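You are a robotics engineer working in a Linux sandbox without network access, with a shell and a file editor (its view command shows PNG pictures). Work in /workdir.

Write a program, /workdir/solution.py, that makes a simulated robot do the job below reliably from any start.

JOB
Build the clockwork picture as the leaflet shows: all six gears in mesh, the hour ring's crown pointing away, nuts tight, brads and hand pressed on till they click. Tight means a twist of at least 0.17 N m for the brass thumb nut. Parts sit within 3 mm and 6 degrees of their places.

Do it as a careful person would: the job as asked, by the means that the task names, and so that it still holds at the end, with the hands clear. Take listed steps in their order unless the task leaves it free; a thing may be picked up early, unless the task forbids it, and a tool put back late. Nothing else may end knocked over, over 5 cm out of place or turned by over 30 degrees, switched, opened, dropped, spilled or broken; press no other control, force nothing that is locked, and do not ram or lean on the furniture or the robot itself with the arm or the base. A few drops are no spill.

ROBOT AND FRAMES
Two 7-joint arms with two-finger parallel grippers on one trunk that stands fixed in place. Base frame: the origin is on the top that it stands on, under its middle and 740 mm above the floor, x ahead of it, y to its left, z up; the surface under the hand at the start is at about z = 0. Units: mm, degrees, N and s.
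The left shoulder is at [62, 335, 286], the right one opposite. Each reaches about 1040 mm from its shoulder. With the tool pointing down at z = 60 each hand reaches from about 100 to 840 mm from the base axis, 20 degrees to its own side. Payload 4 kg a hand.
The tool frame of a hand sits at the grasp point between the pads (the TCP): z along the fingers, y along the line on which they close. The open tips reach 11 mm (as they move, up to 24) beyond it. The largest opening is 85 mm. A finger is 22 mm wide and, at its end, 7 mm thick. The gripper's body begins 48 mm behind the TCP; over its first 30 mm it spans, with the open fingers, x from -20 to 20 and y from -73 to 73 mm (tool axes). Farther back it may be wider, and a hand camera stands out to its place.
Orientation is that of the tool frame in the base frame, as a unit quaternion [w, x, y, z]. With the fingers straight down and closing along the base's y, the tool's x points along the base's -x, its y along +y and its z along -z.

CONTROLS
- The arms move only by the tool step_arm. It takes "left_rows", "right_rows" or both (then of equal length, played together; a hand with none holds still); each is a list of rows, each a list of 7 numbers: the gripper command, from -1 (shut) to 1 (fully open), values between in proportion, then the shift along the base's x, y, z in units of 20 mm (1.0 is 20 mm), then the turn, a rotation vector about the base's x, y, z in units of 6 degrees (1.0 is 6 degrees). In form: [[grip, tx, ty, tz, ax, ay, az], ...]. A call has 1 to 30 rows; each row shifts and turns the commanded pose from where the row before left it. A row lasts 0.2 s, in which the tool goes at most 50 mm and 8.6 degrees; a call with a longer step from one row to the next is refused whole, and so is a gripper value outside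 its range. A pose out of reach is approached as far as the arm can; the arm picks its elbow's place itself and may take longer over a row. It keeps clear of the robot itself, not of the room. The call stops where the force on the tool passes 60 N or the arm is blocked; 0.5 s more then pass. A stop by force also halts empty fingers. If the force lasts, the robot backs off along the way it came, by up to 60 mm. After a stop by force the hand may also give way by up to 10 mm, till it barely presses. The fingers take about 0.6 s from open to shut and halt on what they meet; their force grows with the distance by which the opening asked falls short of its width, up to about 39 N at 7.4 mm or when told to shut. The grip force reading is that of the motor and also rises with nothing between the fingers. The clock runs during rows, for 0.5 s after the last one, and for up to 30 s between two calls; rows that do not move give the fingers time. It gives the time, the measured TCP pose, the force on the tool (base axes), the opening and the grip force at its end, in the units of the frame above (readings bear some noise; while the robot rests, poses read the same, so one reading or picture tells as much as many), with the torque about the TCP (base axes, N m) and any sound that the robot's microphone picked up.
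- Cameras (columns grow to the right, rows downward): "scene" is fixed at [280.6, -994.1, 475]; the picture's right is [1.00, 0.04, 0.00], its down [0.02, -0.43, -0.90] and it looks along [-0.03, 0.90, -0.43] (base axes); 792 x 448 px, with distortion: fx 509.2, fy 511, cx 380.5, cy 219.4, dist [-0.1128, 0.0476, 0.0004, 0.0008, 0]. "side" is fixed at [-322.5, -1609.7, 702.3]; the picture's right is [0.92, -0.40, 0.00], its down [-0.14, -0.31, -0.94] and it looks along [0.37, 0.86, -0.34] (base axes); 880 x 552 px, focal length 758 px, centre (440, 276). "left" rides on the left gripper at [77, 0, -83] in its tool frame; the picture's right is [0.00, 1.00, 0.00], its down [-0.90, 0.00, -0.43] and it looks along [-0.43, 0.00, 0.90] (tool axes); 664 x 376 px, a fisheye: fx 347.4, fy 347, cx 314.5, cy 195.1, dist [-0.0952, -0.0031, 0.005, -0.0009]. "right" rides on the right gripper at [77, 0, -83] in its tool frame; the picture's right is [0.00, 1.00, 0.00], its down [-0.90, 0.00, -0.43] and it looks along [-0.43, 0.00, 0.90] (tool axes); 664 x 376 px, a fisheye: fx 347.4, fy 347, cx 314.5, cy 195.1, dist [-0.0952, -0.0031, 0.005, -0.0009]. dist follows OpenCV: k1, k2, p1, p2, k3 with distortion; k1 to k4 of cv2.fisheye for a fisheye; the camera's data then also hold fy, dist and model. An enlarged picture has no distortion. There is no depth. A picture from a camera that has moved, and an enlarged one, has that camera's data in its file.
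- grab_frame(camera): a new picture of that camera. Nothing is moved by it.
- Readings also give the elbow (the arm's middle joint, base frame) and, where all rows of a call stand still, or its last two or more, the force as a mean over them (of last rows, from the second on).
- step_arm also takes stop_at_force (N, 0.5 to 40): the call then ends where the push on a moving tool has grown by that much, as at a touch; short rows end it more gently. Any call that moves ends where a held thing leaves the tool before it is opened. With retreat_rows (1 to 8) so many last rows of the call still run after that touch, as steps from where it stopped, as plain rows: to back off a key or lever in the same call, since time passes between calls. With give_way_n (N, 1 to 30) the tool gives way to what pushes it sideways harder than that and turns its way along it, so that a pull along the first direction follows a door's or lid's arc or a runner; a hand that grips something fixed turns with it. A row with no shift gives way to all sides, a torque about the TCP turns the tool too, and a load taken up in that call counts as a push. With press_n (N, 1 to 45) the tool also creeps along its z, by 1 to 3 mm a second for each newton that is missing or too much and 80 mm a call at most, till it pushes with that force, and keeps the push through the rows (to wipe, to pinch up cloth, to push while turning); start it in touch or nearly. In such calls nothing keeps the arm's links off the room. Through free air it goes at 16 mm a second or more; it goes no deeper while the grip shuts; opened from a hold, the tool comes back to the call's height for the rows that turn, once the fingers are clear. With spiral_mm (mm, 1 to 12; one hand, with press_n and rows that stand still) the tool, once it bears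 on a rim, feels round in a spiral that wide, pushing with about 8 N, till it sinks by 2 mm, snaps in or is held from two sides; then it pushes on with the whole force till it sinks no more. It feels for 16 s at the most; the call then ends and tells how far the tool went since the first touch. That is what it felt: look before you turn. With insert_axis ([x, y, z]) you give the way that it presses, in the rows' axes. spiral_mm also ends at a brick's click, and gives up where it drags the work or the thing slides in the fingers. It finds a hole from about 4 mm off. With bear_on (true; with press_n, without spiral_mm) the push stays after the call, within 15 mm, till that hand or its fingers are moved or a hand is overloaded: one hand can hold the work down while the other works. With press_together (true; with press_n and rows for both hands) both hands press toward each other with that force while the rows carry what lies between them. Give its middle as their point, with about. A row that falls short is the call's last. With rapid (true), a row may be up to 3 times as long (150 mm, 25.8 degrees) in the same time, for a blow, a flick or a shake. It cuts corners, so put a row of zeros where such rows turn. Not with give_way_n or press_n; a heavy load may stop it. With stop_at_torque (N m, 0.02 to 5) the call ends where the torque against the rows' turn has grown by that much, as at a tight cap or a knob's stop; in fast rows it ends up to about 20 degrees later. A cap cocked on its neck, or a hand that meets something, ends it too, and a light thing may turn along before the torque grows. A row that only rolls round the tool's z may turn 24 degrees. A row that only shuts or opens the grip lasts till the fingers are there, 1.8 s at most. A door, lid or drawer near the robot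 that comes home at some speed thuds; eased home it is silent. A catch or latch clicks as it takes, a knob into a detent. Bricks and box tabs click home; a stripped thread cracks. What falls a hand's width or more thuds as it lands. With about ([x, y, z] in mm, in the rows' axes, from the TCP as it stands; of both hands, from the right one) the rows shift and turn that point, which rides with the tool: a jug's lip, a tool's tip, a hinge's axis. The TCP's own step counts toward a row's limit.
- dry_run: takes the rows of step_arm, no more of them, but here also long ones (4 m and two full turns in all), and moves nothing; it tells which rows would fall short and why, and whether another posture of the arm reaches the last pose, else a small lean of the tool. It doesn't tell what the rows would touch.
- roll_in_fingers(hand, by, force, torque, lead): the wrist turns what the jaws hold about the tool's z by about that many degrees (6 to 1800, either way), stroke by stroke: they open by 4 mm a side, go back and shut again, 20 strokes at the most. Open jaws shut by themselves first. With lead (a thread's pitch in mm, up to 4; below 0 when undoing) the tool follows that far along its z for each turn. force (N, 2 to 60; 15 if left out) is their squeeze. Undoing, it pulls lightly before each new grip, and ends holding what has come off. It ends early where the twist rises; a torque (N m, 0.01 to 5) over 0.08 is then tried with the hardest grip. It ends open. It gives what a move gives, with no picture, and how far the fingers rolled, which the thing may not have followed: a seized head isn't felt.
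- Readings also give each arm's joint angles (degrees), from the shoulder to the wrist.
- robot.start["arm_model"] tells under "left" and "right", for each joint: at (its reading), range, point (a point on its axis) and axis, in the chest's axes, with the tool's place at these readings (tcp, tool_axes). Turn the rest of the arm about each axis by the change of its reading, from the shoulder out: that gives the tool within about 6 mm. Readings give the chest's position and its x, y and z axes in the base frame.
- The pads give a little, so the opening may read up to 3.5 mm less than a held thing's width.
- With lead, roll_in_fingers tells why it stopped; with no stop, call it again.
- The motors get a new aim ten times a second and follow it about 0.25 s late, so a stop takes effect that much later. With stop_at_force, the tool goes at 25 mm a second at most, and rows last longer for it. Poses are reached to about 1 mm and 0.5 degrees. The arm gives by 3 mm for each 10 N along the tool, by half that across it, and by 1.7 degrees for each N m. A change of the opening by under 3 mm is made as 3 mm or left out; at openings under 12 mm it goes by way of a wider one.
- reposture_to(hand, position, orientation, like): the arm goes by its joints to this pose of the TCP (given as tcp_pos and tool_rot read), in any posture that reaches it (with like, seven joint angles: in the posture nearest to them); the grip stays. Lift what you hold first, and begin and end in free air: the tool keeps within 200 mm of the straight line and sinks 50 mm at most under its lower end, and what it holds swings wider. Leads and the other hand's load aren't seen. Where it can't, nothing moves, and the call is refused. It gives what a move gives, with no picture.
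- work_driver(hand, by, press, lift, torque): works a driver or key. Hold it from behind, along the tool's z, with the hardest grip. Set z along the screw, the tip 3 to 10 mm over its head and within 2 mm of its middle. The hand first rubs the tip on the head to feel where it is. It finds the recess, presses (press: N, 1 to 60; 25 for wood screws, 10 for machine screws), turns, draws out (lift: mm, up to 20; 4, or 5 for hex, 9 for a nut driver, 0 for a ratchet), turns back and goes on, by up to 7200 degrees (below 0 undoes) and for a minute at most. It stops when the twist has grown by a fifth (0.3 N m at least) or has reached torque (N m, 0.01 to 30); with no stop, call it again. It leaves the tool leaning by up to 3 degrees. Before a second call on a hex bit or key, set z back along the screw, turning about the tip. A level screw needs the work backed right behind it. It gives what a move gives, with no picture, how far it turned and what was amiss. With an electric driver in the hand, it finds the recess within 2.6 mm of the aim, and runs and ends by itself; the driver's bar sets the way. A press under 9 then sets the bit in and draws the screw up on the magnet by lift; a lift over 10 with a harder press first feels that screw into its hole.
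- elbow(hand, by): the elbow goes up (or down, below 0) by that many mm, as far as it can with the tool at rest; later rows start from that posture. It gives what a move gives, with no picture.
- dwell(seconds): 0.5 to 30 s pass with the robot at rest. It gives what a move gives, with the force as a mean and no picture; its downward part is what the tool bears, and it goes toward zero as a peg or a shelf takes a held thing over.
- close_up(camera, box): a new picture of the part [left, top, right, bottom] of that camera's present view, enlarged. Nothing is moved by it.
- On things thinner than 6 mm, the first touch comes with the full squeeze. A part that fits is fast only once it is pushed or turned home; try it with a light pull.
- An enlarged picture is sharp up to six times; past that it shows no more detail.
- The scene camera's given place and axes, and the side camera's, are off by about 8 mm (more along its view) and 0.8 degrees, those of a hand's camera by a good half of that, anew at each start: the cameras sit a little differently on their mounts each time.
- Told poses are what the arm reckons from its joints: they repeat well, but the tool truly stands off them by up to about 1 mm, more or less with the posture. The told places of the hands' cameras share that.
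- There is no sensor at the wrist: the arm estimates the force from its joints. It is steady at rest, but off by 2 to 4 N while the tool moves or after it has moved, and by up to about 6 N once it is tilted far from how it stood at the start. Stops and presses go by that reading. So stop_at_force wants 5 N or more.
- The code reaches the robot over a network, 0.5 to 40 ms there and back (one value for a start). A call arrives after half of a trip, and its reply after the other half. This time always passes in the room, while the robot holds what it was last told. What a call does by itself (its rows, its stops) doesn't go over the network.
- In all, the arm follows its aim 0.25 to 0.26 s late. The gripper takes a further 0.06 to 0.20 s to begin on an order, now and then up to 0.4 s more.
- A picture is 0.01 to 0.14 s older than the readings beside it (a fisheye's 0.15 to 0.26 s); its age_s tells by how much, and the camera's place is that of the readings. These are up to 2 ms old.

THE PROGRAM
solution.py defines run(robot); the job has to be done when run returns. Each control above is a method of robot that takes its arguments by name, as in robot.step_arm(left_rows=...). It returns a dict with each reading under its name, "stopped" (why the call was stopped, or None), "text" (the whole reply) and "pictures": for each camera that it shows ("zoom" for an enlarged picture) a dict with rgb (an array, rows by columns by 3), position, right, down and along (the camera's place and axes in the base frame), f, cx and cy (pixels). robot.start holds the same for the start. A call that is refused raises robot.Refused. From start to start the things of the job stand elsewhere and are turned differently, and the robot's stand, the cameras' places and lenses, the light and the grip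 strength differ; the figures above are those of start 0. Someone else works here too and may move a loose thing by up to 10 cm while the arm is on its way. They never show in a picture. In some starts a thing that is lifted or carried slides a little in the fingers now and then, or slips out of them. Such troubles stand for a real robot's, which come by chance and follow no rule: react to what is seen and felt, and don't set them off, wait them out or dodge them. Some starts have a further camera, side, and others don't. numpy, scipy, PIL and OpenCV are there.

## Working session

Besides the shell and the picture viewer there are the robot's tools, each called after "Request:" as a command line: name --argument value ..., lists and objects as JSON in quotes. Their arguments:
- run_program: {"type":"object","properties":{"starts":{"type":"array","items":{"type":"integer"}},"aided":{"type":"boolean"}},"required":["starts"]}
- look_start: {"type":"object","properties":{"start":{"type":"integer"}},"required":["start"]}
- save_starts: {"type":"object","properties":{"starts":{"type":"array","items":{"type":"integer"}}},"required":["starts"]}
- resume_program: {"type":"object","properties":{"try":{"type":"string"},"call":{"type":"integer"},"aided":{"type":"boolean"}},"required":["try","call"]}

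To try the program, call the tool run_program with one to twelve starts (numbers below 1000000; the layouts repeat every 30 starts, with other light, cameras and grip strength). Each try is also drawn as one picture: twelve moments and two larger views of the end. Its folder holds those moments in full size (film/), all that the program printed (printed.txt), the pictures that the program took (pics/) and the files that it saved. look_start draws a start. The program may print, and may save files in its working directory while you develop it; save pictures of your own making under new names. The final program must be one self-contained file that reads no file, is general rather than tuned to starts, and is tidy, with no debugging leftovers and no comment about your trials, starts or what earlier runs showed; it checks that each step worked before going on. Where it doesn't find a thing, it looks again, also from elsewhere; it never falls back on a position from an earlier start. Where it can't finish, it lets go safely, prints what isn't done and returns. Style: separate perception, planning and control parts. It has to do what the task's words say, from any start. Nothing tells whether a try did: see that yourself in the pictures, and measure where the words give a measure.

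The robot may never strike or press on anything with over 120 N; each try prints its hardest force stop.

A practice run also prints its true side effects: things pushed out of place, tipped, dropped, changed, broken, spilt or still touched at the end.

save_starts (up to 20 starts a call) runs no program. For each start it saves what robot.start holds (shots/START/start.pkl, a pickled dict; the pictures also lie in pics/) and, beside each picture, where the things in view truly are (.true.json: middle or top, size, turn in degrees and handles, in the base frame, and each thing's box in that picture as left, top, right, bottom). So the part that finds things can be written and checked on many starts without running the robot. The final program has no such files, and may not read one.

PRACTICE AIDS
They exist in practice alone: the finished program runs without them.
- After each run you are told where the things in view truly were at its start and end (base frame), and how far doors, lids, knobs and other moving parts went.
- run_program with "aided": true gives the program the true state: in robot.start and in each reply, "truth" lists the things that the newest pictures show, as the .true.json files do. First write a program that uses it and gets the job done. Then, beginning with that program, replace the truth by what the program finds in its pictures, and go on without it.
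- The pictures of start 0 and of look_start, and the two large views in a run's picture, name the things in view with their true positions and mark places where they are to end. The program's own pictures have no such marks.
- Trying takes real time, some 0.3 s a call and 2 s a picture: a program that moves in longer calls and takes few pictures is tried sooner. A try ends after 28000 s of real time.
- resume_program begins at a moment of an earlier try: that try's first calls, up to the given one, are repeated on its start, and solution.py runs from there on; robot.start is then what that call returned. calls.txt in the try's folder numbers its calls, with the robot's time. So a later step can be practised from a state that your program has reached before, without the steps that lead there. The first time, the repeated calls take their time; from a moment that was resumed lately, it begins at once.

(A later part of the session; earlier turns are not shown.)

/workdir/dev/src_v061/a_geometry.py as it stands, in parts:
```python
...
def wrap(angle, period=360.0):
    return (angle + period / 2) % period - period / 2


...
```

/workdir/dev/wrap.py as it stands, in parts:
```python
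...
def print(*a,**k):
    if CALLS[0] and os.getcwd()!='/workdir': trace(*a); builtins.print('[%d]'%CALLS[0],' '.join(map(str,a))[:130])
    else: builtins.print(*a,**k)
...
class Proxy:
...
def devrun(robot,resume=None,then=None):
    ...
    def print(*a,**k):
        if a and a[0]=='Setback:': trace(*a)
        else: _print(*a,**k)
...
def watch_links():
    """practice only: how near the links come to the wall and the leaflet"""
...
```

View /workdir/runs/061_start1019/film.png

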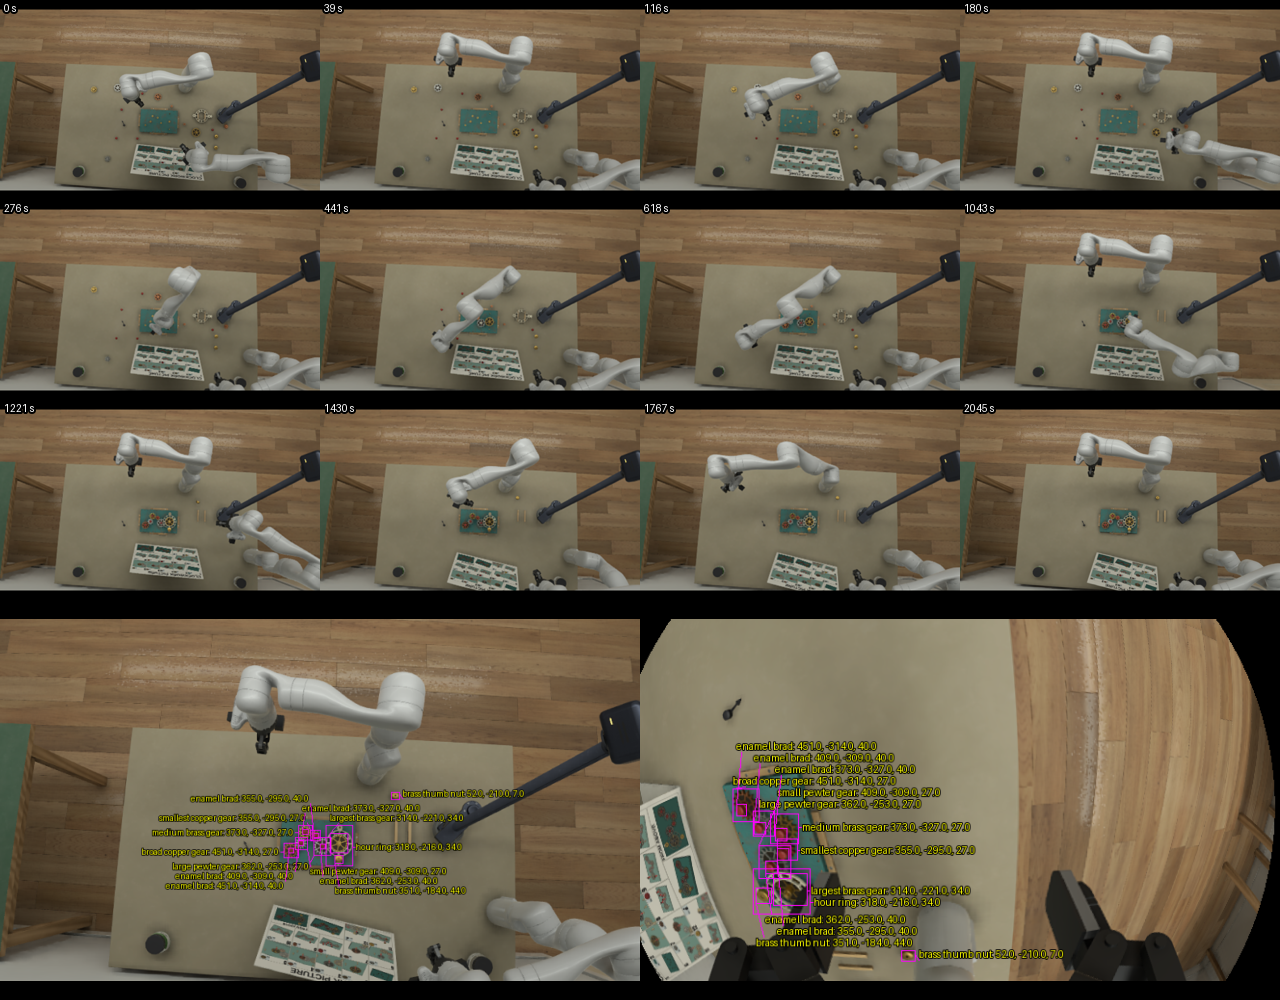

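```bash
cd /workdir; ls runs/061_start1019; head -5 runs/061_start1019/calls.txt; wc -l runs/061_start1019/calls.txt; awk '{print}' runs/061_start1019/calls.txt | grep -n -i -E "stop|block|outside" | head -30; cat dev/wrap.py; cat dev/off.py; cat dev/ends.py
```

```text
calls.txt
film
film.png
pics
printed.txt
solution.py
1 0.1 s grab_frame
2 0.1 s grab_frame
3 0.1 s grab_frame
4 0.1 s grab_frame
5 0.2 s grab_frame
792 runs/061_start1019/calls.txt
# development wrapper: tracing, checkpoints and resuming
exec(open('/workdir/dev/tl.py').read())
import pickle,os
DEBUG=False; FIRST=0; LOG=[]; CALLS=[0]; CLOCK=[0]
import builtins
def trace(*a):
    with open('trace.txt','a') as f: builtins.print('[%d]'%CALLS[0],*[round(float(x),2) if isinstance(x,(float,np.floating)) else x for x in a],file=f)
def print(*a,**k):
    if CALLS[0] and os.getcwd()!='/workdir': trace(*a); builtins.print('[%d]'%CALLS[0],' '.join(map(str,a))[:130])
    else: builtins.print(*a,**k)
def plain(x):
    if isinstance(x,View): return {'view':{k:v for k,v in x.__dict__.items() if k!='tone'}}
    if isinstance(x,(list,tuple)): return [plain(y) for y in x]
    return x
def keep(*a): LOG.append(plain(a+(CALLS[0],)))
class Proxy:
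    def __init__(s,r): s._r=r; s.start=r.start; s.Refused=r.Refused
    def __getattr__(s,n):
        f=getattr(s._r,n)
        def g(**k):
            CALLS[0]+=1; r=f(**k)
            if r.get('heard'): trace('    heard',r['heard'])
            return r
        return g
KINDS=list(KIT)
BUILDER=[None]
def checkpoint(b,name):
    BUILDER[0]=b
    t=b.table
    st=dict(board=t.board,leaflet=t.leaflet,strays=t.battens,parts=[(KINDS.index(p.shape),p.pose,STEPS.index(p.place) if p.place else None) for p in t.parts],
        arms=[(a.mount,a.jaws,a.aim,{k:v for k,v in a.reading.items() if k not in('pictures','truth')}) for a in b.arms],busy=b.arms.index(b.busy) if b.busy else None,held=t.parts.index(b.held) if b.held else None,grasp=b.grasp,model=MODEL,done=[STEPS.index(p) for p in b.done],clicked=[a.clicked for a in b.arms],fixed=[p.fixed for p in t.parts],ready=b.ready)
    pickle.dump(st,open('state_%d.pkl'%CALLS[0],'wb')); trace('==',name,'t',max(a.reading['clock'] for a in b.arms))
def restore(robot,run,call,now=None):
    global MODEL
    st=pickle.load(open(glob.glob('/workdir/runs/%s*/state_%d.pkl'%(run,call))[0],'rb')); CALLS[0]=now or call
    MODEL=st['model']
    if now:
        robot.start={**robot.dwell(seconds=0.5),**MODEL}; b=Builder(robot); t=b.table; t.board,t.leaflet,t.battens=st['board'],st['leaflet'],st['strays']
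        t.parts=[Part(KINDS[k],p,STEPS[s] if s is not None else None) for k,p,s in st['parts']]
        for a,x in zip(b.arms,st['arms']): a.mount=x[0]
        b.busy=min(b.arms,key=lambda a:a.aim[2,3]); return b
    robot.start={**max((a[3] for a in st['arms']),key=lambda r:r['clock']),**MODEL}
    b=Builder(robot); t=b.table; t.board,t.leaflet,t.battens=st['board'],st['leaflet'],st['strays']
    t.parts=[Part(KINDS[k],p,STEPS[s] if s is not None else None) for k,p,s in st['parts']]
    for a,x in zip(b.arms,st['arms']): a.mount,a.jaws,a.aim=x[:3]
    b.busy=b.arms[st['busy']] if st['busy'] is not None else None; b.held=t.parts[st['held']] if st['held'] is not None else None; b.grasp=st['grasp']
    b.done=[STEPS[k] for k in st['done']] if 'done' in st else [p.place for p in t.parts if p.place]
    b.ready=st.get('ready',True)
    for p,f in zip(t.parts,st.get('fixed',[p.place is not None and p.place.fast and p.place in b.done for p in t.parts])): p.fixed=f
    for a,c in zip(b.arms,st.get('clicked',(False,False))): a.clicked=c
    return b
def devrun(robot,resume=None,then=None):
    global MODEL
    robot=Proxy(robot)
    try:
        if resume: b=restore(robot,*resume)
        else:
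            MODEL={k:robot.start[k] for k in ('arm_model','chest position')}
            b=Builder(robot); b.get_bearings(FIRST); b.get_ready(); b.find_everything()
        BUILDER[0]=b
        then(b) if then else b.build()
        b.withdraw(0); print('DONE', len(b.done))
    except Setback as why: print('GAVE UP',why)
    finally:
        pickle.dump(LOG,open('log.pkl','wb'))
def inject(chance,seed,fixed={},first=0,own=0.0):
    """practice only: lets parts fall over or beside the board, to try the recovery"""
    rng=np.random.default_rng(seed); fired=set(); old=Builder.line_up
    def line_up(self,arm,place):
        k=STEPS.index(place)
        if k not in fired:
            fired.add(k); r=rng.random(); xy=rng.uniform(-1,1,2)*(BOARD_HALF+25)
            if rng.random()<own: xy=np.array(place.point)+rng.normal(0,2,2)
            if k in fixed or (r<chance and k>=first):
                xy=fixed.get(k,xy)
                if xy is None: self.rise(arm)
                else:
                    ending=leavings(arm.reach,self.table,self.held,self.grasp,endings(self.table,place))[0][1]
                    goal=at_height(ending@self.grasp,CARRY_HEIGHT); goal=moved(goal,(self.table.spot(xy,0)[:3,3]-ending[:3,3])*[1,1,0])
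                    try: self.travel(arm,goal)
                    except Setback: return old(self,arm,place)
                arm.grip(self.held.width(self.grasp)+8); arm.grip(0)
                print('INJECT',k,place.shape.name,None if xy is None else np.round(xy))
                raise Setback('injected')
        return old(self,arm,place)
    Builder.line_up=line_up
_print=print
def quiet():
    global print
    def print(*a,**k):
        if a and a[0]=='Setback:': trace(*a)
        else: _print(*a,**k)
def after_setback(steps=1):
    def then(b):
        global STEPS
        place=STEPS[len(b.done)]
        try: b.recover(place,0)
        except Setback as why: print('Setback:',why)
        STEPS=STEPS[:len(b.done)+steps]; b.build()
    return then
def juggle(spots):
    """practice only: lets the held part fall at each of these board points in turn"""
    spots=list(spots); old=Builder.line_up
    def line_up(self,arm,place):
        while spots:
            x,y,yaw=spots.pop(0)
            ending=leavings(arm.reach,self.table,self.held,self.grasp,endings(self.table,place))[0][1]
            goal=at_height(upright(self.table.spot((x,y),0)[:3,3],yaw_of(ending)+yaw)@self.grasp,CARRY_HEIGHT)
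            try: self.travel(arm,goal)
            except Setback as why: trace('no way',why); continue
            arm.grip(self.held.width(self.grasp)+8); arm.grip(0)
            print('INJECT',place.shape.name,x,y,yaw); raise Setback('injected')
        return old(self,arm,place)
    Builder.line_up=line_up
def force_askew():
    """practice only: after each injected drop the first grasp of a part on its side is a skewed one"""
    global takings
    flag=[False]; old=takings; oldtake=Builder.take; oldline=Builder.line_up
    def tk(reach,table,part,tilt,to_fit=False):
        r=old(reach,table,part,tilt,to_fit)
        if flag[0] and part.fallen and abs(lean_of(part.pose)-90)<15: r=[x for x in r if part.askew(x[1])] or r*(tilt in (2,-2))
        return r
    def take(self,arm,part,grasp):
        if part.askew(grasp): flag[0]=False; print('ASKEW',round(grasp[2,1],2),round(part.width(grasp),1))
        oldtake(self,arm,part,grasp)
        if part.askew(grasp): print('  opening',arm.opening)
    def line_up(self,arm,place):
        flag[0]=True; return oldline(self,arm,place)
    takings=tk; Builder.take=take; Builder.line_up=line_up
def until_stuck(n=3):
    """practice only: ends a drop test once a part is out of reach n times running"""
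    old=Builder.choose; count=[0]
    def choose(self,place):
        global ATTEMPTS
        count[0]+=1
        if count[0]>n: raise KeyboardInterrupt
        r=old(self,place); count[0]=0; return r
    Builder.choose=choose
def drop_test(robot,run,call,steps,seed,count,margin=20):
    global ATTEMPTS
    ATTEMPTS=4*count
    def then(b):
        global STEPS
        STEPS=STEPS[:steps]
        try: b.build()
        except KeyboardInterrupt: print('STUCK')
    rng=np.random.default_rng(seed); until_stuck()
    juggle([(*np.round(rng.uniform(-1,1,2)*(BOARD_HALF+margin)),0) for _ in range(count)])
    devrun(robot,(run,call),then)

def watch_links():
    """practice only: how near the links come to the wall and the leaflet"""
    old=Arm.note; worst={}
    def note(self,reading,as_aimed=False):
        r=old(self,reading,as_aimed); t=TABLE[0]
        if t is not None and t.board is not None:
            e=np.array(reading[self.side+'_elbow']); w=apply(self.pose,[0,0,-WRIST]); s=self.reach.shoulder
            pts=np.vstack([np.linspace(s,e,9),np.linspace(e,w,7)]); balls=np.c_[pts,np.full(len(pts),50.)]
            vals={'wall':t.wall_room(balls),'swivel':-abs(reading[self.side+'_joint angles'][2])}
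            if t.leaflet is not None:
                x,y,z=apply(inverse(t.leaflet),pts).T; c,sn=heading(LEAFLET_LEAN)[:2]
                vals['leaflet']=np.max([z*sn-x*c,np.abs(y)-LEAFLET_WIDTH/2,z-LEAFLET_LENGTH*c,x-EASEL_DEPTH],axis=0).min()-50
            with open('links.txt','a') as f: builtins.print(CALLS[0],self.side,np.round(self.reach.stance(self.pose)),reading[self.side+'_joint angles'],e,{k:round(v) for k,v in vals.items()},file=f)
            for k,v in vals.items():
                if CALLS[0]>12 or k!='swivel': worst[self.side,k]=min(worst.get((self.side,k),(999,0)),(round(v),CALLS[0]))
        return r
    Arm.note=note; oldinit=Table.__init__
    def init(self,*a): oldinit(self,*a); TABLE[0]=self
    Table.__init__=init
    return worst
TABLE=[None]
exec(open('/workdir/dev/wrap.py').read())
def offline(run,call):
    st=pickle.load(open(glob.glob('/workdir/runs/%s*/state_%d.pkl'%(run,call))[0],'rb'))
    R=[Reach(st['model'],s) for s in ('left','right')]; t=Table([r.shoulder for r in R]); t.board,t.leaflet=st['board'],st['leaflet']
    t.parts=[Part(KINDS[k],p,STEPS[s] if s is not None else None) for k,p,s in st['parts']]
    return R,t,st
exec(open('/workdir/dev/tl.py').read())
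# last board close-up of each try, flattened at the height of the ring, +x upwards; and the hand's measured bearing
ims=[]
for run in sys.argv[1:]:
    fs=sorted(glob.glob(f'/workdir/runs/{run}/pics/*zoom.png'),key=lambda f:int(f.split('/')[-1].split('_')[0]))
    wide,near=View(load(fs[-2]),np.eye(4)),View(load(fs[-1]),np.eye(4))
    ray=near.pose[:3,:3]@np.r_[(np.array(near.rgb.shape[1::-1])/2-near.centre)/near.focal,1]
    c=near.eye+ray*(44-near.eye[2])/ray[2]
    gs=[match(near,HAND,upright([*c[:2],z],yaw),40,22) for z in (35,42,49) for yaw in range(0,360,45)]
    fit=max((refine(near,HAND,g,g,(3,3,8,2,2,30)) for g in gs),key=lambda f:f.extent)
    print(run,'hand bearing %.1f lean %.1f quality %.2f'%(yaw_of(fit.pose),lean_of(fit.pose),fit.quality))
    frame=pose_of([*(fit.pose[:2,3]+[0,-70]),37],np.array([[0,-1,0],[-1,0,0],[0,0,-1.]]))
    im=wide.sample(wide.rgb,wide.plane(frame,(135,88),0.55)); cv2.putText(im,run[4:],(4,16),0,0.55,(255,255,0),1); ims.append(im)
while len(ims)%3: ims.append(ims[0]*0)
cv2.imwrite('/workdir/pics/m.png',np.vstack([np.hstack(ims[i:i+3]) for i in range(0,len(ims),3)])[:,:,::-1])
```

```bash
cd /workdir; awk '$2>1150 && $2<1440' runs/061_start1019/calls.txt | cut -c1-150 | tr '\n' ';' ; echo; ls runs/061_start1019/pics | tail -130 | grep json | tr '\n' ' '; cat dev/tl.py
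```

```text
510 1157.5 s step_arm;511 1161.5 s step_arm;512 1161.5 s close_up;513 1163.1 s step_arm;514 1166.2 s step_arm;515 1167.3 s step_arm;516 1170.3 s step_arm;517 1177.2 s step_arm;518 1178.8 s step_arm;519 1182.7 s step_arm;520 1183.6 s step_arm;521 1185.3 s step_arm;522 1186.4 s step_arm;523 1187.8 s step_arm;524 1190.8 s step_arm;525 1190.8 s grab_frame;526 1196.1 s step_arm;527 1196.1 s grab_frame;528 1202.7 s step_arm;529 1203.4 s step_arm;530 1203.4 s grab_frame;531 1205.8 s step_arm;532 1205.8 s grab_frame;533 1211.7 s step_arm;534 1211.8 s grab_frame;535 1218.3 s step_arm;536 1218.3 s grab_frame;537 1220.7 s step_arm;538 1220.7 s grab_frame;539 1235.4 s step_arm;540 1239.7 s step_arm;541 1239.7 s grab_frame;542 1239.9 s close_up;543 1245.4 s step_arm;544 1245.4 s close_up;545 1247.1 s step_arm;546 1250.2 s step_arm;547 1251.3 s step_arm;548 1253.5 s step_arm;549 1258.6 s step_arm;550 1260.1 s step_arm;551 1264.0 s step_arm;552 1265.4 s step_arm;553 1267.1 s step_arm;554 1269.4 s step_arm;555 1272.3 s step_arm;556 1273.4 s step_arm;557 1273.4 s grab_frame;558 1279.2 s step_arm;559 1279.2 s grab_frame;560 1285.7 s step_arm;561 1285.7 s grab_frame;562 1288.1 s step_arm;563 1288.1 s grab_frame;564 1293.8 s step_arm;565 1293.8 s grab_frame;566 1300.4 s step_arm;567 1301.1 s step_arm;568 1301.1 s grab_frame;569 1303.5 s step_arm;570 1303.5 s grab_frame;571 1314.4 s step_arm;572 1314.4 s grab_frame;573 1314.6 s close_up;574 1316.0 s close_up;575 1320.5 s close_up;576 1322.0 s close_up;577 1322.9 s close_up;578 1325.2 s step_arm;579 1325.2 s grab_frame;580 1325.3 s close_up;581 1326.7 s close_up;582 1330.8 s close_up;583 1331.7 s close_up;584 1335.0 s step_arm;585 1335.0 s grab_frame;586 1336.5 s step_arm;587 1336.5 s grab_frame;588 1343.1 s step_arm;589 1343.1 s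 grab_frame;590 1345.4 s step_arm;591 1345.5 s grab_frame;592 1351.2 s step_arm;593 1351.2 s grab_frame;594 1357.8 s step_arm;595 1358.5 s step_arm;596 1358.5 s grab_frame;597 1360.8 s step_arm;598 1360.8 s grab_frame;599 1372.6 s step_arm;600 1372.6 s grab_frame;601 1372.8 s close_up;602 1374.1 s close_up;603 1376.6 s close_up;604 1377.7 s close_up;605 1382.4 s close_up;606 1396.4 s step_arm;607 1397.5 s step_arm;608 1399.8 s step_arm;609 1399.8 s grab_frame;610 1400.0 s close_up;611 1401.0 s close_up;612 1405.7 s close_up;613 1413.2 s close_up;614 1418.1 s close_up;615 1427.0 s step_arm;616 1427.0 s grab_frame;617 1427.2 s close_up;618 1428.8 s close_up;619 1429.8 s close_up;620 1434.5 s close_up;621 1439.4 s close_up;
759_zoom.json 760_zoom.json 761_zoom.json 762_zoom.json 763_zoom.json 767_right.json 768_zoom.json 769_zoom.json 771_right.json 772_zoom.json 775_left.json 776_zoom.json 777_zoom.json 778_zoom.json 779_zoom.json 780_zoom.json 781_zoom.json 782_zoom.json 783_zoom.json 786_left.json 787_zoom.json 788_zoom.json 789_zoom.json 790_zoom.json 794_right.json 795_zoom.json 796_zoom.json 797_zoom.json 798_zoom.json 800_zoom.json 803_right.json 804_zoom.json 805_zoom.json 806_zoom.json 807_zoom.json 808_zoom.json 809_zoom.json 812_right.json 813_zoom.json 814_zoom.json 816_right.json 817_zoom.json 820_left.json 821_zoom.json 822_zoom.json 823_zoom.json 824_zoom.json 825_zoom.json 826_zoom.json 827_zoom.json 828_zoom.json 832_left.json 833_zoom.json 834_zoom.json 835_zoom.json 836_zoom.json 837_zoom.json 841_right.json 842_zoom.json 843_zoom.json 844_zoom.json 845_zoom.json 846_zoom.json 848_right.json 849_zoom.json import glob,json,sys,time
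src=''.join(open(f).read() for f in sorted(glob.glob('/workdir/src/*.py')))
exec(compile(src,'src','exec'))
np.set_printoptions(precision=2,suppress=True,linewidth=170)
def load(f):
    p=json.load(open(f[:-4]+'.json')); p['rgb']=cv2.imread(f)[:,:,::-1].copy(); return p
def draw(v,shape,pose,im=None,col=(0,255,255)):
    im=v.rgb.copy() if im is None else im
    e=visible_edges(shape,pose,v)[0]; uv=v.project(apply(pose,e[:,:3])); ok=v.sees(uv)
    for (u,w),o in zip(uv,ok):
        if abs(u)<5000 and abs(w)<5000: cv2.circle(im,(int(u*16),int(w*16)),24,col if o else (255,0,0),-1,cv2.LINE_AA,4)
    return im
def sheet(ims,n,s,name='/workdir/pics/m.png'):
    out=[]
    for im in ims:
        k=s/max(im.shape[:2]); im=cv2.resize(im,None,fx=k,fy=k,interpolation=cv2.INTER_AREA); c=np.zeros((s,s,3),np.uint8); c[:im.shape[0],:im.shape[1]]=im[:s,:s]; out.append(c)
    while len(out)%n: out.append(np.zeros_like(out[0]))
    cv2.imwrite(name,np.vstack([np.hstack(out[i:i+n]) for i in range(0,len(out),n)])[:,:,::-1])
def six(p): return np.r_[p[:3,3],turn_vector(p[:3,:3])]
TOLD=pose_of([77.2,-1.1,-81.7],Rotation.from_matrix(np.array([[0,1,0],[-.9033,0,-.429],[-.429,0,.9033]]).T).as_matrix())
def revive(x):
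    if isinstance(x,dict) and 'view' in x:
        v=View.__new__(View); v.__dict__.update(x['view']); lit=v.rgb.max(axis=2)>6
        v.tone=np.sqrt(v.rgb.astype(np.float32)/np.float32(max(np.median(v.rgb[lit]),30)))*100; return v
    if isinstance(x,list): return [revive(y) for y in x]
    return x
def loadlog(run):
    import pickle
    return revive(pickle.load(open(glob.glob('/workdir/runs/%s*/log.pkl'%run)[0],'rb')))
def truth_of(start):
    T={}
    for f in glob.glob(f'/workdir/shots/{start}/pics/*.true.json'):
        for t in json.load(open(f))['things']: T[(t['name'],tuple(t['centre']))]=t
    return list(T.values())
```

```bash
cd /workdir; cp solution.py /tmp/solution_keep.py; cat > solution.py <<'E'
exec(open('/workdir/dev/wrap.py').read())
def run(robot):
    worst=watch_links()
    devrun(robot)
    print(worst)
E
ls runs/061_start1019/pics | grep -E "(left|right).png" | awk -F_ '$1>500' | tr '\n' ' '
```

```text
539_left.png 555_right.png 574_left.png 576_left.png 579_left.png 581_left.png 583_left.png 585_left.png 588_left.png 591_left.png 607_left.png 609_left.png 612_left.png 614_left.png 616_left.png 619_left.png 621_left.png 623_left.png 630_left.png 636_left.png 638_left.png 640_left.png 642_left.png 644_left.png 648_left.png 650_left.png 652_left.png 661_right.png 668_right.png 678_right.png 682_right.png 686_left.png 698_left.png 706_right.png 713_right.png 723_right.png 727_right.png 731_left.png 743_left.png 749_right.png 757_right.png 767_right.png 771_right.png 775_left.png 786_left.png 794_right.png 803_right.png 812_right.png 816_right.png 820_left.png 832_left.png 841_right.png 848_right.png 
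```

Request:
run_program --starts '[1019,1023]' --aided true

```text
start 1019: the program ran to its end; ended at 1374 s after 507 calls; force stops 0; side effects: none; picture: runs/062_start1019/film.png
truly, at the start (base frame, mm): largest brass gear middle [225.0, -42.0, 14.0], turned -152.0 degrees; large pewter gear middle [421.0, -642.0, 7.0], turned -178.0 degrees; smallest copper gear middle [42.0, 71.0, 7.0], turned -50.0 degrees; medium brass gear middle [556.0, -748.0, 7.0], turned 48.0 degrees; small pewter gear middle [797.0, -318.0, 7.0], turned 149.0 degrees; broad copper gear middle [254.0, -402.0, 7.0], turned -115.0 degrees; copper spacer middle [228.0, -289.0, 7.0], turned -10.0 degrees; copper spacer middle [247.0, -138.0, 7.0], turned 5.0 degrees; hour ring middle [116.0, -94.0, 12.0], turned 45.0 degrees; enamel brad middle [553.0, -284.0, 6.0], turned -17.0 degrees; enamel brad middle [320.0, -494.0, 6.0], turned -174.0 degrees; enamel brad middle [502.0, -506.0, 6.0], turned -19.0 degrees; enamel brad middle [659.0, -382.0, 6.0], turned -56.0 degrees; enamel brad middle [129.0, 23.0, 6.0], turned 166.0 degrees; brass thumb nut middle [197.0, 125.0, 7.0], turned 168.0 degrees; brass thumb nut middle [142.0, 72.0, 7.0], turned -156.0 degrees
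truly, at the end (base frame, mm): largest brass gear middle [313.0, -223.0, 34.0], turned 112.0 degrees; large pewter gear middle [362.0, -254.0, 27.0], turned -3.0 degrees; smallest copper gear middle [355.0, -296.0, 27.0], turned -76.0 degrees; medium brass gear middle [373.0, -328.0, 27.0], turned 117.0 degrees; small pewter gear middle [409.0, -309.0, 27.0], turned -94.0 degrees; broad copper gear middle [451.0, -315.0, 27.0], turned -21.0 degrees; copper spacer middle [276.0, -260.0, 25.0], turned 19.0 degrees; copper spacer middle [350.0, -185.0, 25.0], turned -54.0 degrees; hour ring middle [318.0, -218.0, 34.0], turned -45.0 degrees; enamel brad middle [373.0, -328.0, 40.0], turned 60.0 degrees; enamel brad middle [362.0, -254.0, 40.0], turned -119.0 degrees; enamel brad middle [355.0, -296.0, 40.0], turned 75.0 degrees; enamel brad middle [409.0, -309.0, 40.0], turned 75.0 degrees; enamel brad middle [451.0, -314.0, 40.0], turned 16.0 degrees; brass thumb nut middle [276.0, -260.0, 44.0], turned 123.0 degrees; brass thumb nut middle [350.0, -185.0, 44.0], turned 45.0 degrees
[206] Setback: the right arm did not get there: stopped in row 3 (right hand): the held thing left the tool; the commanded pose is now t
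[479] Setback: the left hand could not turn the nut: the grip shut on nothing
[507] DONE 17
[507] {('left', 'wall'): (57, 90), ('right', 'wall'): (160, 204), ('left', 'swivel'): (-92, 478), ('right', 'swivel'): (-60, 344), ('rig

start 1023: the program ran to its end; ended at 1514 s after 581 calls; force stops 0; side effects: none; picture: runs/062_start1023/film.png
truly, at the start (base frame, mm): largest brass gear middle [360.0, 576.0, 14.0], turned -99.0 degrees; large pewter gear middle [208.0, -110.0, 7.0], turned -30.0 degrees; smallest copper gear middle [148.0, 310.0, 7.0], turned 157.0 degrees; medium brass gear middle [29.0, -151.0, 7.0], turned 118.0 degrees; small pewter gear middle [171.0, -280.0, 7.0], turned -78.0 degrees; broad copper gear middle [304.0, -103.0, 7.0], turned -27.0 degrees; copper spacer middle [278.0, 338.0, 7.0], turned -31.0 degrees; copper spacer middle [98.0, 402.0, 7.0], turned -4.0 degrees; hour ring middle [219.0, 451.0, 12.0], turned 2.0 degrees; enamel brad middle [279.0, -178.0, 6.0], turned -165.0 degrees; enamel brad middle [498.0, -51.0, 6.0], turned 175.0 degrees; enamel brad middle [46.0, -242.0, 6.0], turned -48.0 degrees; enamel brad middle [148.0, 22.0, 6.0], turned -15.0 degrees; enamel brad middle [325.0, 434.0, 6.0], turned 163.0 degrees; brass thumb nut middle [115.0, 137.0, 7.0], turned -94.0 degrees; brass thumb nut middle [390.0, 466.0, 7.0], turned -165.0 degrees
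truly, at the end (base frame, mm): largest brass gear middle [264.0, 223.0, 34.0], turned -130.0 degrees; large pewter gear middle [277.0, 166.0, 27.0], turned -129.0 degrees; smallest copper gear middle [242.0, 142.0, 27.0], turned -156.0 degrees; medium brass gear middle [232.0, 105.0, 27.0], turned 98.0 degrees; small pewter gear middle [270.0, 94.0, 27.0], turned -102.0 degrees; broad copper gear middle [297.0, 60.0, 27.0], turned -28.0 degrees; copper spacer middle [318.0, 223.0, 25.0], turned -138.0 degrees; copper spacer middle [211.0, 222.0, 25.0], turned -168.0 degrees; hour ring middle [270.0, 223.0, 34.0], turned -90.0 degrees; enamel brad middle [232.0, 106.0, 40.0], turned -180.0 degrees; enamel brad middle [270.0, 94.0, 40.0], turned -45.0 degrees; enamel brad middle [297.0, 60.0, 40.0], turned 15.0 degrees; enamel brad middle [277.0, 166.0, 40.0], turned 91.0 degrees; enamel brad middle [242.0, 141.0, 40.0], turned -135.0 degrees; brass thumb nut middle [211.0, 222.0, 44.0], turned 154.0 degrees; brass thumb nut middle [317.0, 223.0, 44.0], turned -118.0 degrees
[156] Setback: the fingers missed the large pewter gear
[162] Setback: the large pewter gear was not where it had been
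[581] DONE 17
[581] {('left', 'wall'): (154, 6), ('right', 'wall'): (169, 330), ('left', 'swivel'): (-68, 509), ('right', 'swivel'): (-66, 32), ('righ
```

```bash
cd /workdir; cat > /tmp/a.py <<'E'
exec(open('/workdir/dev/tl.py').read())
fs=[f for f in sorted(glob.glob('/workdir/runs/061_start1019/pics/*_left.png')+glob.glob('/workdir/runs/061_start1019/pics/*_right.png')) if 570<int(f.split('/')[-1].split('_')[0])<700]
ims=[]
for f in fs:
    im=cv2.resize(cv2.imread(f),None,fx=.5,fy=.5,interpolation=cv2.INTER_AREA); cv2.putText(im,f.split('/')[-1],(4,16),0,0.55,(0,255,255),1); ims.append(im)
while len(ims)%5: ims.append(ims[0]*0)
cv2.imwrite('/workdir/pics/m.png',np.vstack([np.hstack(ims[i:i+5]) for i in range(0,len(ims),5)]))
E
python /tmp/a.py; tail -1 runs/062_start1019/trace.txt; tail -1 runs/062_start1023/trace.txt; grep -n -E "^\[(46[89]|47[0-9]|48[0-9])\]" runs/062_start1019/trace.txt | cut -c1-220
```

```text
[507] {('left', 'wall'): (57, 90), ('right', 'wall'): (160, 204), ('left', 'swivel'): (-92, 478), ('right', 'swivel'): (-60, 344), ('right', 'leaflet'): (100, 201), ('left', 'leaflet'): (97, 478)}
[581] {('left', 'wall'): (154, 6), ('right', 'wall'): (169, 330), ('left', 'swivel'): (-68, 509), ('right', 'swivel'): (-66, 32), ('right', 'leaflet'): (121, 137), ('left', 'leaflet'): (84, 454)}
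276:[468]   held [ 0.23 -0.01 27.8 ] [-0.21 -0.29  0.34 -0.02  0.05  0.01] 1.0 0.79
277:[470]     feel [-0.14  0.16  7.15] [-0.8, -1.1, 2.0] stopped in row 15 (left hand): the force on the tool changed by as muc
278:[470]   short 6.15
279:[472]     feel [-0.19 -0.11 -0.11] [-0.4, -0.5, 1.2] None
280:[473]     roll 900 0.3 [ 276.2 -259.4   69.2] 900.0 6 None [ -69.93  626.82   93.3  -174.75    0.19]
281:[474]     feel [-0.49  0.29  0.19] [0.3, -0.2, -0.2] None
282:[475]     roll 900 0.3 [ 275.4 -259.6   64.7] 900.0 6 None [ -70.22  628.62   88.78 -174.77   -0.11]
283:[476]     feel [-0.49  0.79  0.29] [0.5, 0.2, -0.6] None
284:[477]     roll 452.48 0.3 [ 275.5 -259.2   65.4] 452.0 6 None [-70.1  628.78  89.49 148.98  -0.43]
285:[478]     feel [ 0.21 -0.21  0.15] [-0.6, 0.7, -0.7] None
286:[479]     roll 180.0 0.3 [ 288.9 -238.5   61.7] 41.0 1 the grip shut on nothing [-67.94 614.97  85.79 -28.23   0.22]
287:[479] Setback: the left hand could not turn the nut: the grip shut on nothing
288:[479] == setback t 1289.3
289:[482]     feel [ 0.38  0.12 -1.05] [-0.4, -0.1, 1.0] None
290:[483]     roll 180.0 0.3 [ 276.  -259.6   63.2] 2.0 2 the twist at the wrist rose to the torque asked for [-69.89 629.3   87.3  -24.08   0.24]
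291:[484]     roll 60 0.3 [ 276.  -259.8   63.1] 60.0 2 None [-70.   628.35  87.2  -47.49   0.2 ]
292:[485]     roll 45 0.22 [ 276.  -259.8   63.1] 13.0 2 the twist at the wrist rose to the torque asked for [-70.   628.75  87.2  -67.7    0.25]
293:[487]   board [ 364.65 -273.28   17.91   -0.04    0.01   45.21]
294:[488]   seat [-0.13 -0.07  0.22  0.24 -0.1   2.5 ] 0.94 0.94
295:[488] == step 16 clock hand t 1337.9
```

View /workdir/pics/m.png

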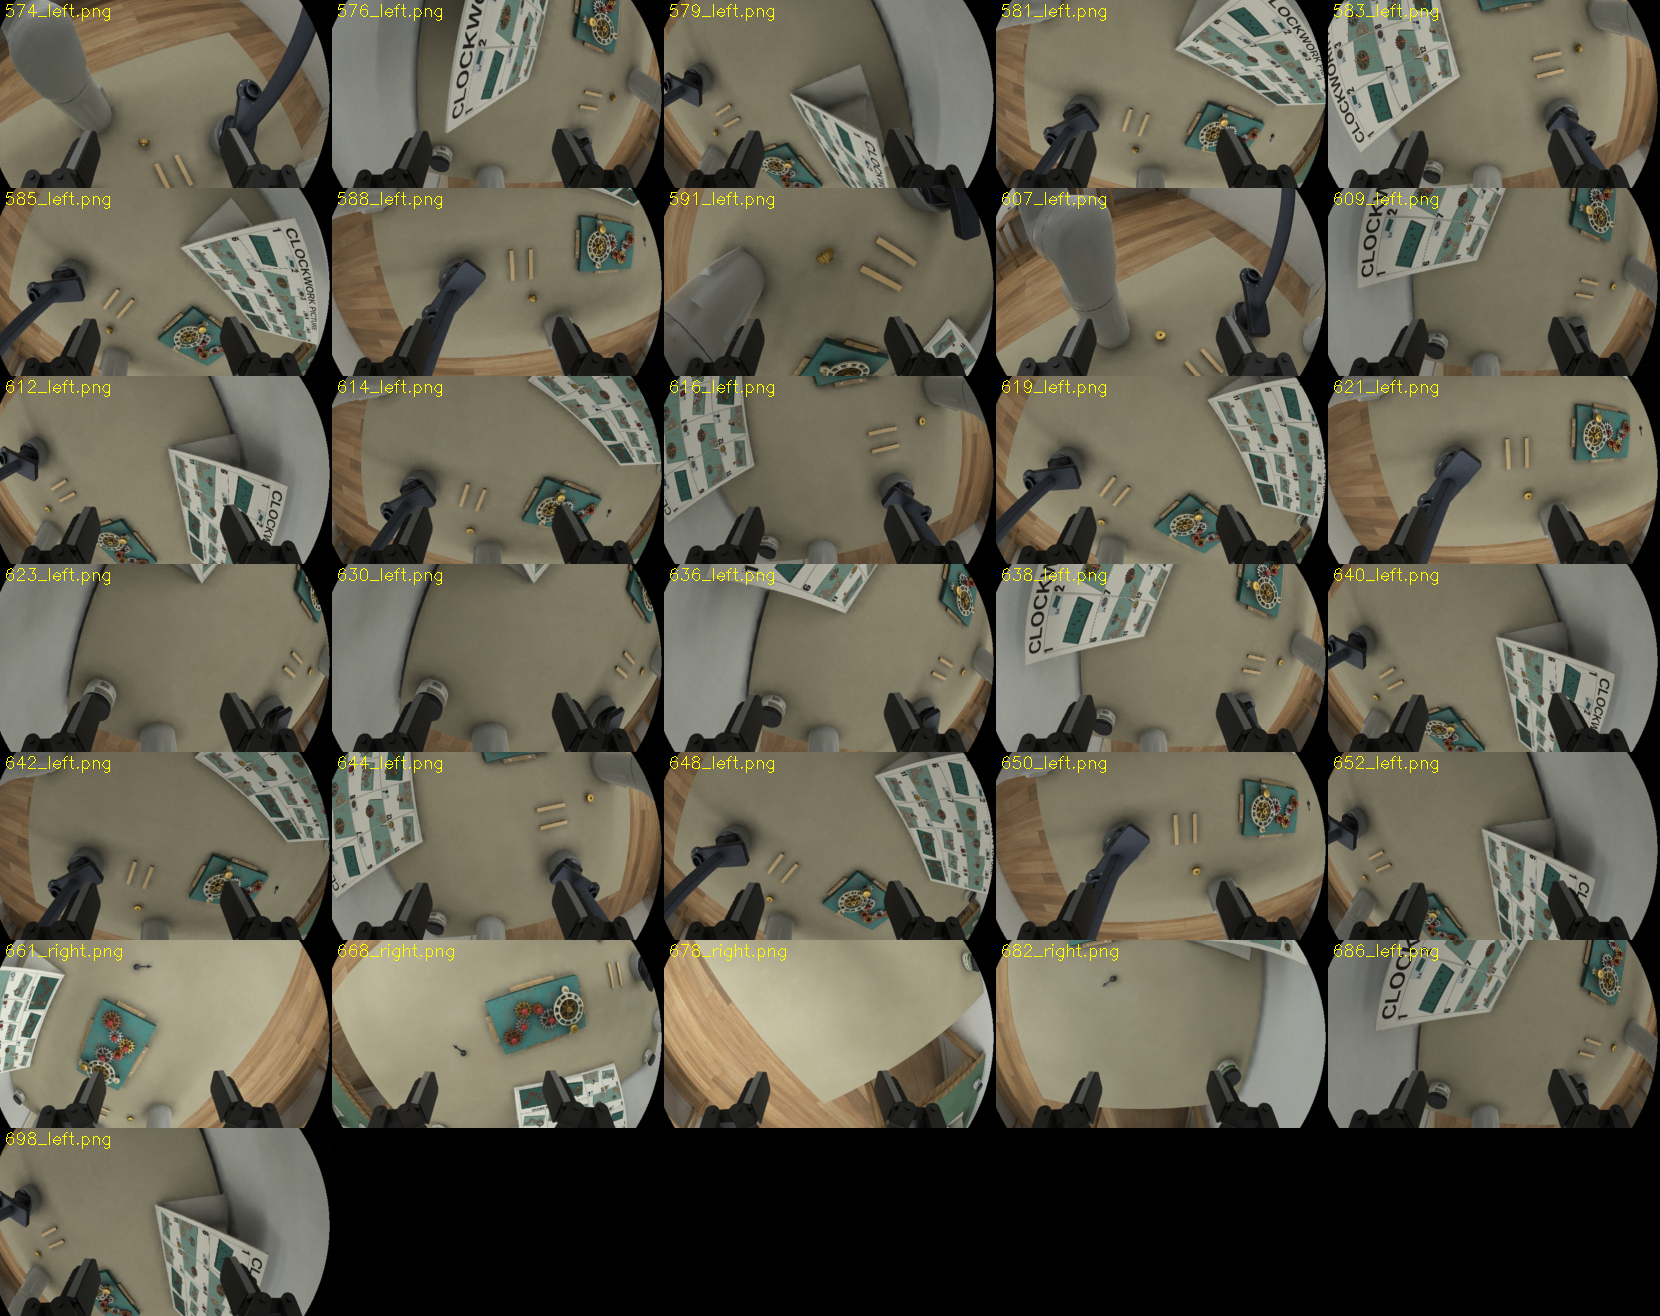

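```bash
cd /workdir; awk '$1>=455 && $1<=495' runs/062_start1019/links.txt | cut -c1-230; cat > solution.py <<'E'
import cv2
def run(robot):
    print(robot.start["text"][:1500])
    cv2.imwrite("scene_now.png", robot.grab_frame(camera="scene")["pictures"]["scene"]["rgb"][:, :, ::-1])
E
```

```text
455 right [ 70. 444.  49.  96.  -0.] [46.9, 47.5, -34.9, 105.9, 40.9, 40.0, 59.5] [ 274.9 -110.   573.2] {'wall': 239, 'swivel': -35, 'leaflet': 163}
456 right [ 70. 443. 116.  95.  -0.] [43.2, 41.1, -40.9, 103.4, 34.8, 48.9, 64.3] [ 264.  -147.9  605.8] {'wall': 240, 'swivel': -41, 'leaflet': 199}
457 right [-28. 353. 318.  16.  -0.] [-24.5, 7.3, 4.4, 101.2, -0.7, 71.5, 16.6] [ 106.9 -357.   703. ] {'wall': 544, 'swivel': -4, 'leaflet': 470}
458 right [-50. 341. 357.   0.   0.] [-35.2, 4.2, 16.3, 97.5, -1.2, 78.7, 2.0] [  83.  -352.9  705. ] {'wall': 644, 'swivel': -16, 'leaflet': 470}
459 left [-58. 291. 126.  23.   1.] [52.1, 19.0, -6.7, 131.4, 4.1, 30.2, -27.2] [147.8 226.2 684.1] {'wall': 174, 'swivel': -7, 'leaflet': 204}
461 left [-58. 287.  82.  23.   0.] [54.0, 26.2, -4.6, 134.8, 6.2, 19.3, -29.1] [173.  183.  663.7] {'wall': 174, 'swivel': -5, 'leaflet': 180}
462 left [-58. 287.  52.  23.   0.] [55.3, 31.6, -2.9, 136.0, 7.0, 12.5, -29.8] [189.9 152.1 644. ] {'wall': 174, 'swivel': -3, 'leaflet': 164}
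463 left [-58. 287.  52.  23.   0.] [55.3, 31.6, -2.9, 136.0, 7.0, 12.5, -29.8] [189.9 152.1 644. ] {'wall': 174, 'swivel': -3, 'leaflet': 164}
465 left [-58. 287. 117.  23.   0.] [52.5, 20.2, -6.3, 132.7, 4.7, 27.4, -27.8] [151.9 219.1 680.8] {'wall': 174, 'swivel': -6, 'leaflet': 199}
466 left [-70. 628. 117.   6.  -0.] [64.9, 55.1, -12.0, 59.7, 11.1, 66.1, -12.3] [211.   21.2 528. ] {'wall': 174, 'swivel': -12, 'leaflet': 200}
469 left [-70. 631. 106.   5.   0.] [64.6, 56.1, -12.2, 59.7, 11.1, 65.7, -11.7] [214.1  17.8 522.1] {'wall': 177, 'swivel': -12, 'leaflet': 198}
470 left [-70. 627.  95.   5.  -0.] [64.7, 56.5, -12.0, 61.0, 11.3, 63.5, -11.9] [215.   16.1 518.9] {'wall': 177, 'swivel': -12, 'leaflet': 197}
471 left [-70. 628.  95.   5.  -0.] [64.7, 56.5, -12.0, 61.0, 11.3, 63.5, -11.9] [215.   16.1 518.9] {'wall': 177, 'swivel': -12, 'leaflet': 197}
472 left [-70. 627.  94.   5.  -0.] [64.7, 56.5, -12.0, 61.1, 11.3, 63.4, -12.0] [215.   16.1 518.9] {'wall': 177, 'swivel': -12, 'leaflet': 197}
473 left [ -70.  627.   93. -175.    0.] [52.2, 63.4, -45.0, 60.5, 42.2, 70.6, 151.8] [294.8  38.9 478. ] {'wall': 177, 'swivel': -45, 'leaflet': 155}
474 left [ -70.  628.   92. -175.   -0.] [52.2, 63.7, -45.1, 60.0, 41.9, 71.0, 152.1] [296.   38.  475.9] {'wall': 177, 'swivel': -45, 'leaflet': 154}
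475 left [ -70.  629.   89. -175.   -0.] [53.1, 63.5, -43.6, 60.1, 41.6, 70.5, 152.2] [291.  35. 477.] {'wall': 177, 'swivel': -44, 'leaflet': 157}
476 left [ -70.  626.   90. -175.    0.] [52.6, 63.3, -43.8, 60.7, 41.4, 70.0, 152.3] [293.   36.8 479.1] {'wall': 177, 'swivel': -44, 'leaflet': 156}
477 left [-70. 629.  89. 149.  -0.] [45.8, 79.6, -83.9, 59.5, 78.0, 90.6, 176.4] [356.1  42.1 367.9] {'wall': 172, 'swivel': -84, 'leaflet': 108}
478 left [-70. 628.  89. 149.   0.] [45.5, 83.5, -92.2, 59.8, 85.4, 95.2, 175.5] [361.  41. 340.] {'wall': 170, 'swivel': -92, 'leaflet': 97}
479 left [-68. 615.  86. -28.   0.] [45.0, 68.3, -60.0, 64.2, 55.9, 75.3, -2.4] [341.1  60.9 447. ] {'wall': 170, 'swivel': -60, 'leaflet': 131}
480 left [-68. 614. 116. -28.   0.] [45.1, 65.8, -60.6, 63.0, 54.1, 77.9, -1.4] [336.   66.1 463. ] {'wall': 170, 'swivel': -61, 'leaflet': 135}
481 left [-70. 629. 116.  -5.   0.] [49.3, 65.9, -57.2, 58.6, 51.6, 78.0, -21.4] [314.9  46.2 462. ] {'wall': 177, 'swivel': -57, 'leaflet': 142}
482 left [-70. 629.  87.  -5.   0.] [49.3, 67.8, -55.9, 60.0, 52.4, 75.0, -22.1] [319.   42.1 450.1] {'wall': 177, 'swivel': -56, 'leaflet': 139}
483 left [-70. 629.  87. -24.   0.] [49.0, 68.4, -57.3, 59.8, 53.8, 75.8, -3.7] [322.   42.1 445.9] {'wall': 177, 'swivel': -57, 'leaflet': 137}
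484 left [-70. 628.  87. -47.   0.] [52.2, 64.3, -45.6, 60.1, 43.1, 70.9, 24.2] [296.9  36.  473.1] {'wall': 177, 'swivel': -46, 'leaflet': 154}
485 left [-70. 629.  87. -68.   0.] [51.4, 65.1, -48.2, 60.1, 45.6, 71.8, 43.3] [303.1  38.  466.9] {'wall': 177, 'swivel': -48, 'leaflet': 150}
486 left [-70. 629. 116. -67.   0.] [51.6, 63.1, -48.8, 58.7, 44.2, 74.7, 44.2] [298.   43.  480.9] {'wall': 177, 'swivel': -49, 'leaflet': 154}
489 left [-25. 341. 360.   0.   0.] [-8.0, 6.4, -36.7, 95.7, 4.0, 79.3, -4.7] [102.1 343.  704.1] {'wall': 61, 'swivel': -37, 'leaflet': 312}
490 right [ -10.  508.  125. -105.    0.] [1.7, 40.0, 18.9, 91.0, -15.7, 51.7, -91.8] [ 331.8 -327.   607.1] {'wall': 353, 'swivel': -19, 'leaflet': 269}
492 right [ -10.  507.   82. -105.    0.] [1.0, 43.8, 17.8, 93.2, -17.6, 45.8, -90.6] [ 353.1 -331.   588.1] {'wall': 355, 'swivel': -18, 'leaflet': 247}
493 right [ -10.  505.   52. -106.    0.] [0.7, 46.6, 17.0, 94.5, -18.9, 41.4, -90.1] [ 366.9 -332.   573. ] {'wall': 354, 'swivel': -17, 'leaflet': 231}
494 right [ -10.  505.   52. -106.    0.] [0.7, 46.6, 17.1, 94.5, -18.9, 41.4, -90.1] [ 366.9 -332.   573. ] {'wall': 354, 'swivel': -17, 'leaflet': 231}
```

Request:
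resume_program --try "061_start1019" --call 521

```text
start 1019: the program ran to its end; ended at 1185 s after 1 calls; force stops 0; side effects: none; picture: runs/063_start1019/film.png
truly, at the start (base frame, mm): largest brass gear middle [225.0, -42.0, 14.0], turned -152.0 degrees; large pewter gear middle [421.0, -642.0, 7.0], turned -178.0 degrees; smallest copper gear middle [42.0, 71.0, 7.0], turned -50.0 degrees; medium brass gear middle [556.0, -748.0, 7.0], turned 48.0 degrees; small pewter gear middle [797.0, -318.0, 7.0], turned 149.0 degrees; broad copper gear middle [254.0, -402.0, 7.0], turned -115.0 degrees; copper spacer middle [228.0, -289.0, 7.0], turned -10.0 degrees; copper spacer middle [247.0, -138.0, 7.0], turned 5.0 degrees; hour ring middle [116.0, -94.0, 12.0], turned 45.0 degrees; enamel brad middle [553.0, -284.0, 6.0], turned -17.0 degrees; enamel brad middle [320.0, -494.0, 6.0], turned -174.0 degrees; enamel brad middle [502.0, -506.0, 6.0], turned -19.0 degrees; enamel brad middle [659.0, -382.0, 6.0], turned -56.0 degrees; enamel brad middle [129.0, 23.0, 6.0], turned 166.0 degrees; brass thumb nut middle [197.0, 125.0, 7.0], turned 168.0 degrees; brass thumb nut middle [142.0, 72.0, 7.0], turned -156.0 degrees
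truly, at the end (base frame, mm): largest brass gear middle [314.0, -221.0, 34.0], turned -24.0 degrees; large pewter gear middle [362.0, -253.0, 27.0], turned -14.0 degrees; smallest copper gear middle [355.0, -295.0, 27.0], turned -56.0 degrees; medium brass gear middle [373.0, -327.0, 27.0], turned 78.0 degrees; small pewter gear middle [409.0, -309.0, 27.0], turned -108.0 degrees; broad copper gear middle [451.0, -314.0, 27.0], turned -10.0 degrees; copper spacer middle [276.0, -259.0, 25.0], turned 21.0 degrees; copper spacer middle [351.0, -184.0, 25.0], turned -100.0 degrees; hour ring middle [318.0, -216.0, 34.0], turned -45.0 degrees; enamel brad middle [373.0, -327.0, 40.0], turned 60.0 degrees; enamel brad middle [362.0, -253.0, 40.0], turned 120.0 degrees; enamel brad middle [355.0, -295.0, 40.0], turned 150.0 degrees; enamel brad middle [409.0, -309.0, 40.0], turned 60.0 degrees; enamel brad middle [451.0, -314.0, 40.0], turned 13.0 degrees; brass thumb nut middle [75.0, -187.0, 13.0], turned 106.0 degrees; brass thumb nut middle [351.0, -184.0, 44.0], turned -104.0 degrees
clock: 1185.3
left_tcp_pos: [89.3, -183.5, 86.5]
left_tool_rot: [-0.452, -0.113, 0.883, -0.06]
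left_wrist_force: [0.9, -2.2, 1.4]
left_mean force: [1.03, -1.94, 1.32]
left_torque: [0.23, 0.05, -0.28]
left_opening: 33.6
left_finger_force: 0.0
left_joint angles: [24.9, 81.9, -73.0, 88.5, 24.0, 51.6, 83.1]
left_elbow: [441.0, 164.0, 351.0]
right_tcp_pos: [278.1, -590.3, 334.1]
right_tool_rot: [-0.002, 0.906, -0.424, 0.001]
right_wrist_force: [0.9, 1.2, -0.7]
right_mean force: [0.93, 1.15, -0.68]
right_torque: [-0.12, 0.01, -0.02]
right_opening: 85.1
right_finger_force: 0.1
right_joint angles: [-19.5, 4.0, 33.6, 97.9, -2.4, 78.8, 3.4]
right_elbow: [89.0, -347.0, 705.1]
left joints allow a turn about the tool's z of: [120.0, -320.0]
the left upper arm leant on something, up to 42 N
chest position: [-0.0, 0.0, 285.9]
chest axes: [[1.0, 0.0, 0.0], [0.0, 1.0, 0.0], [0.0, 0.0, 1.0]]
hardest press of base, trunk or arm so far: 48 N
```

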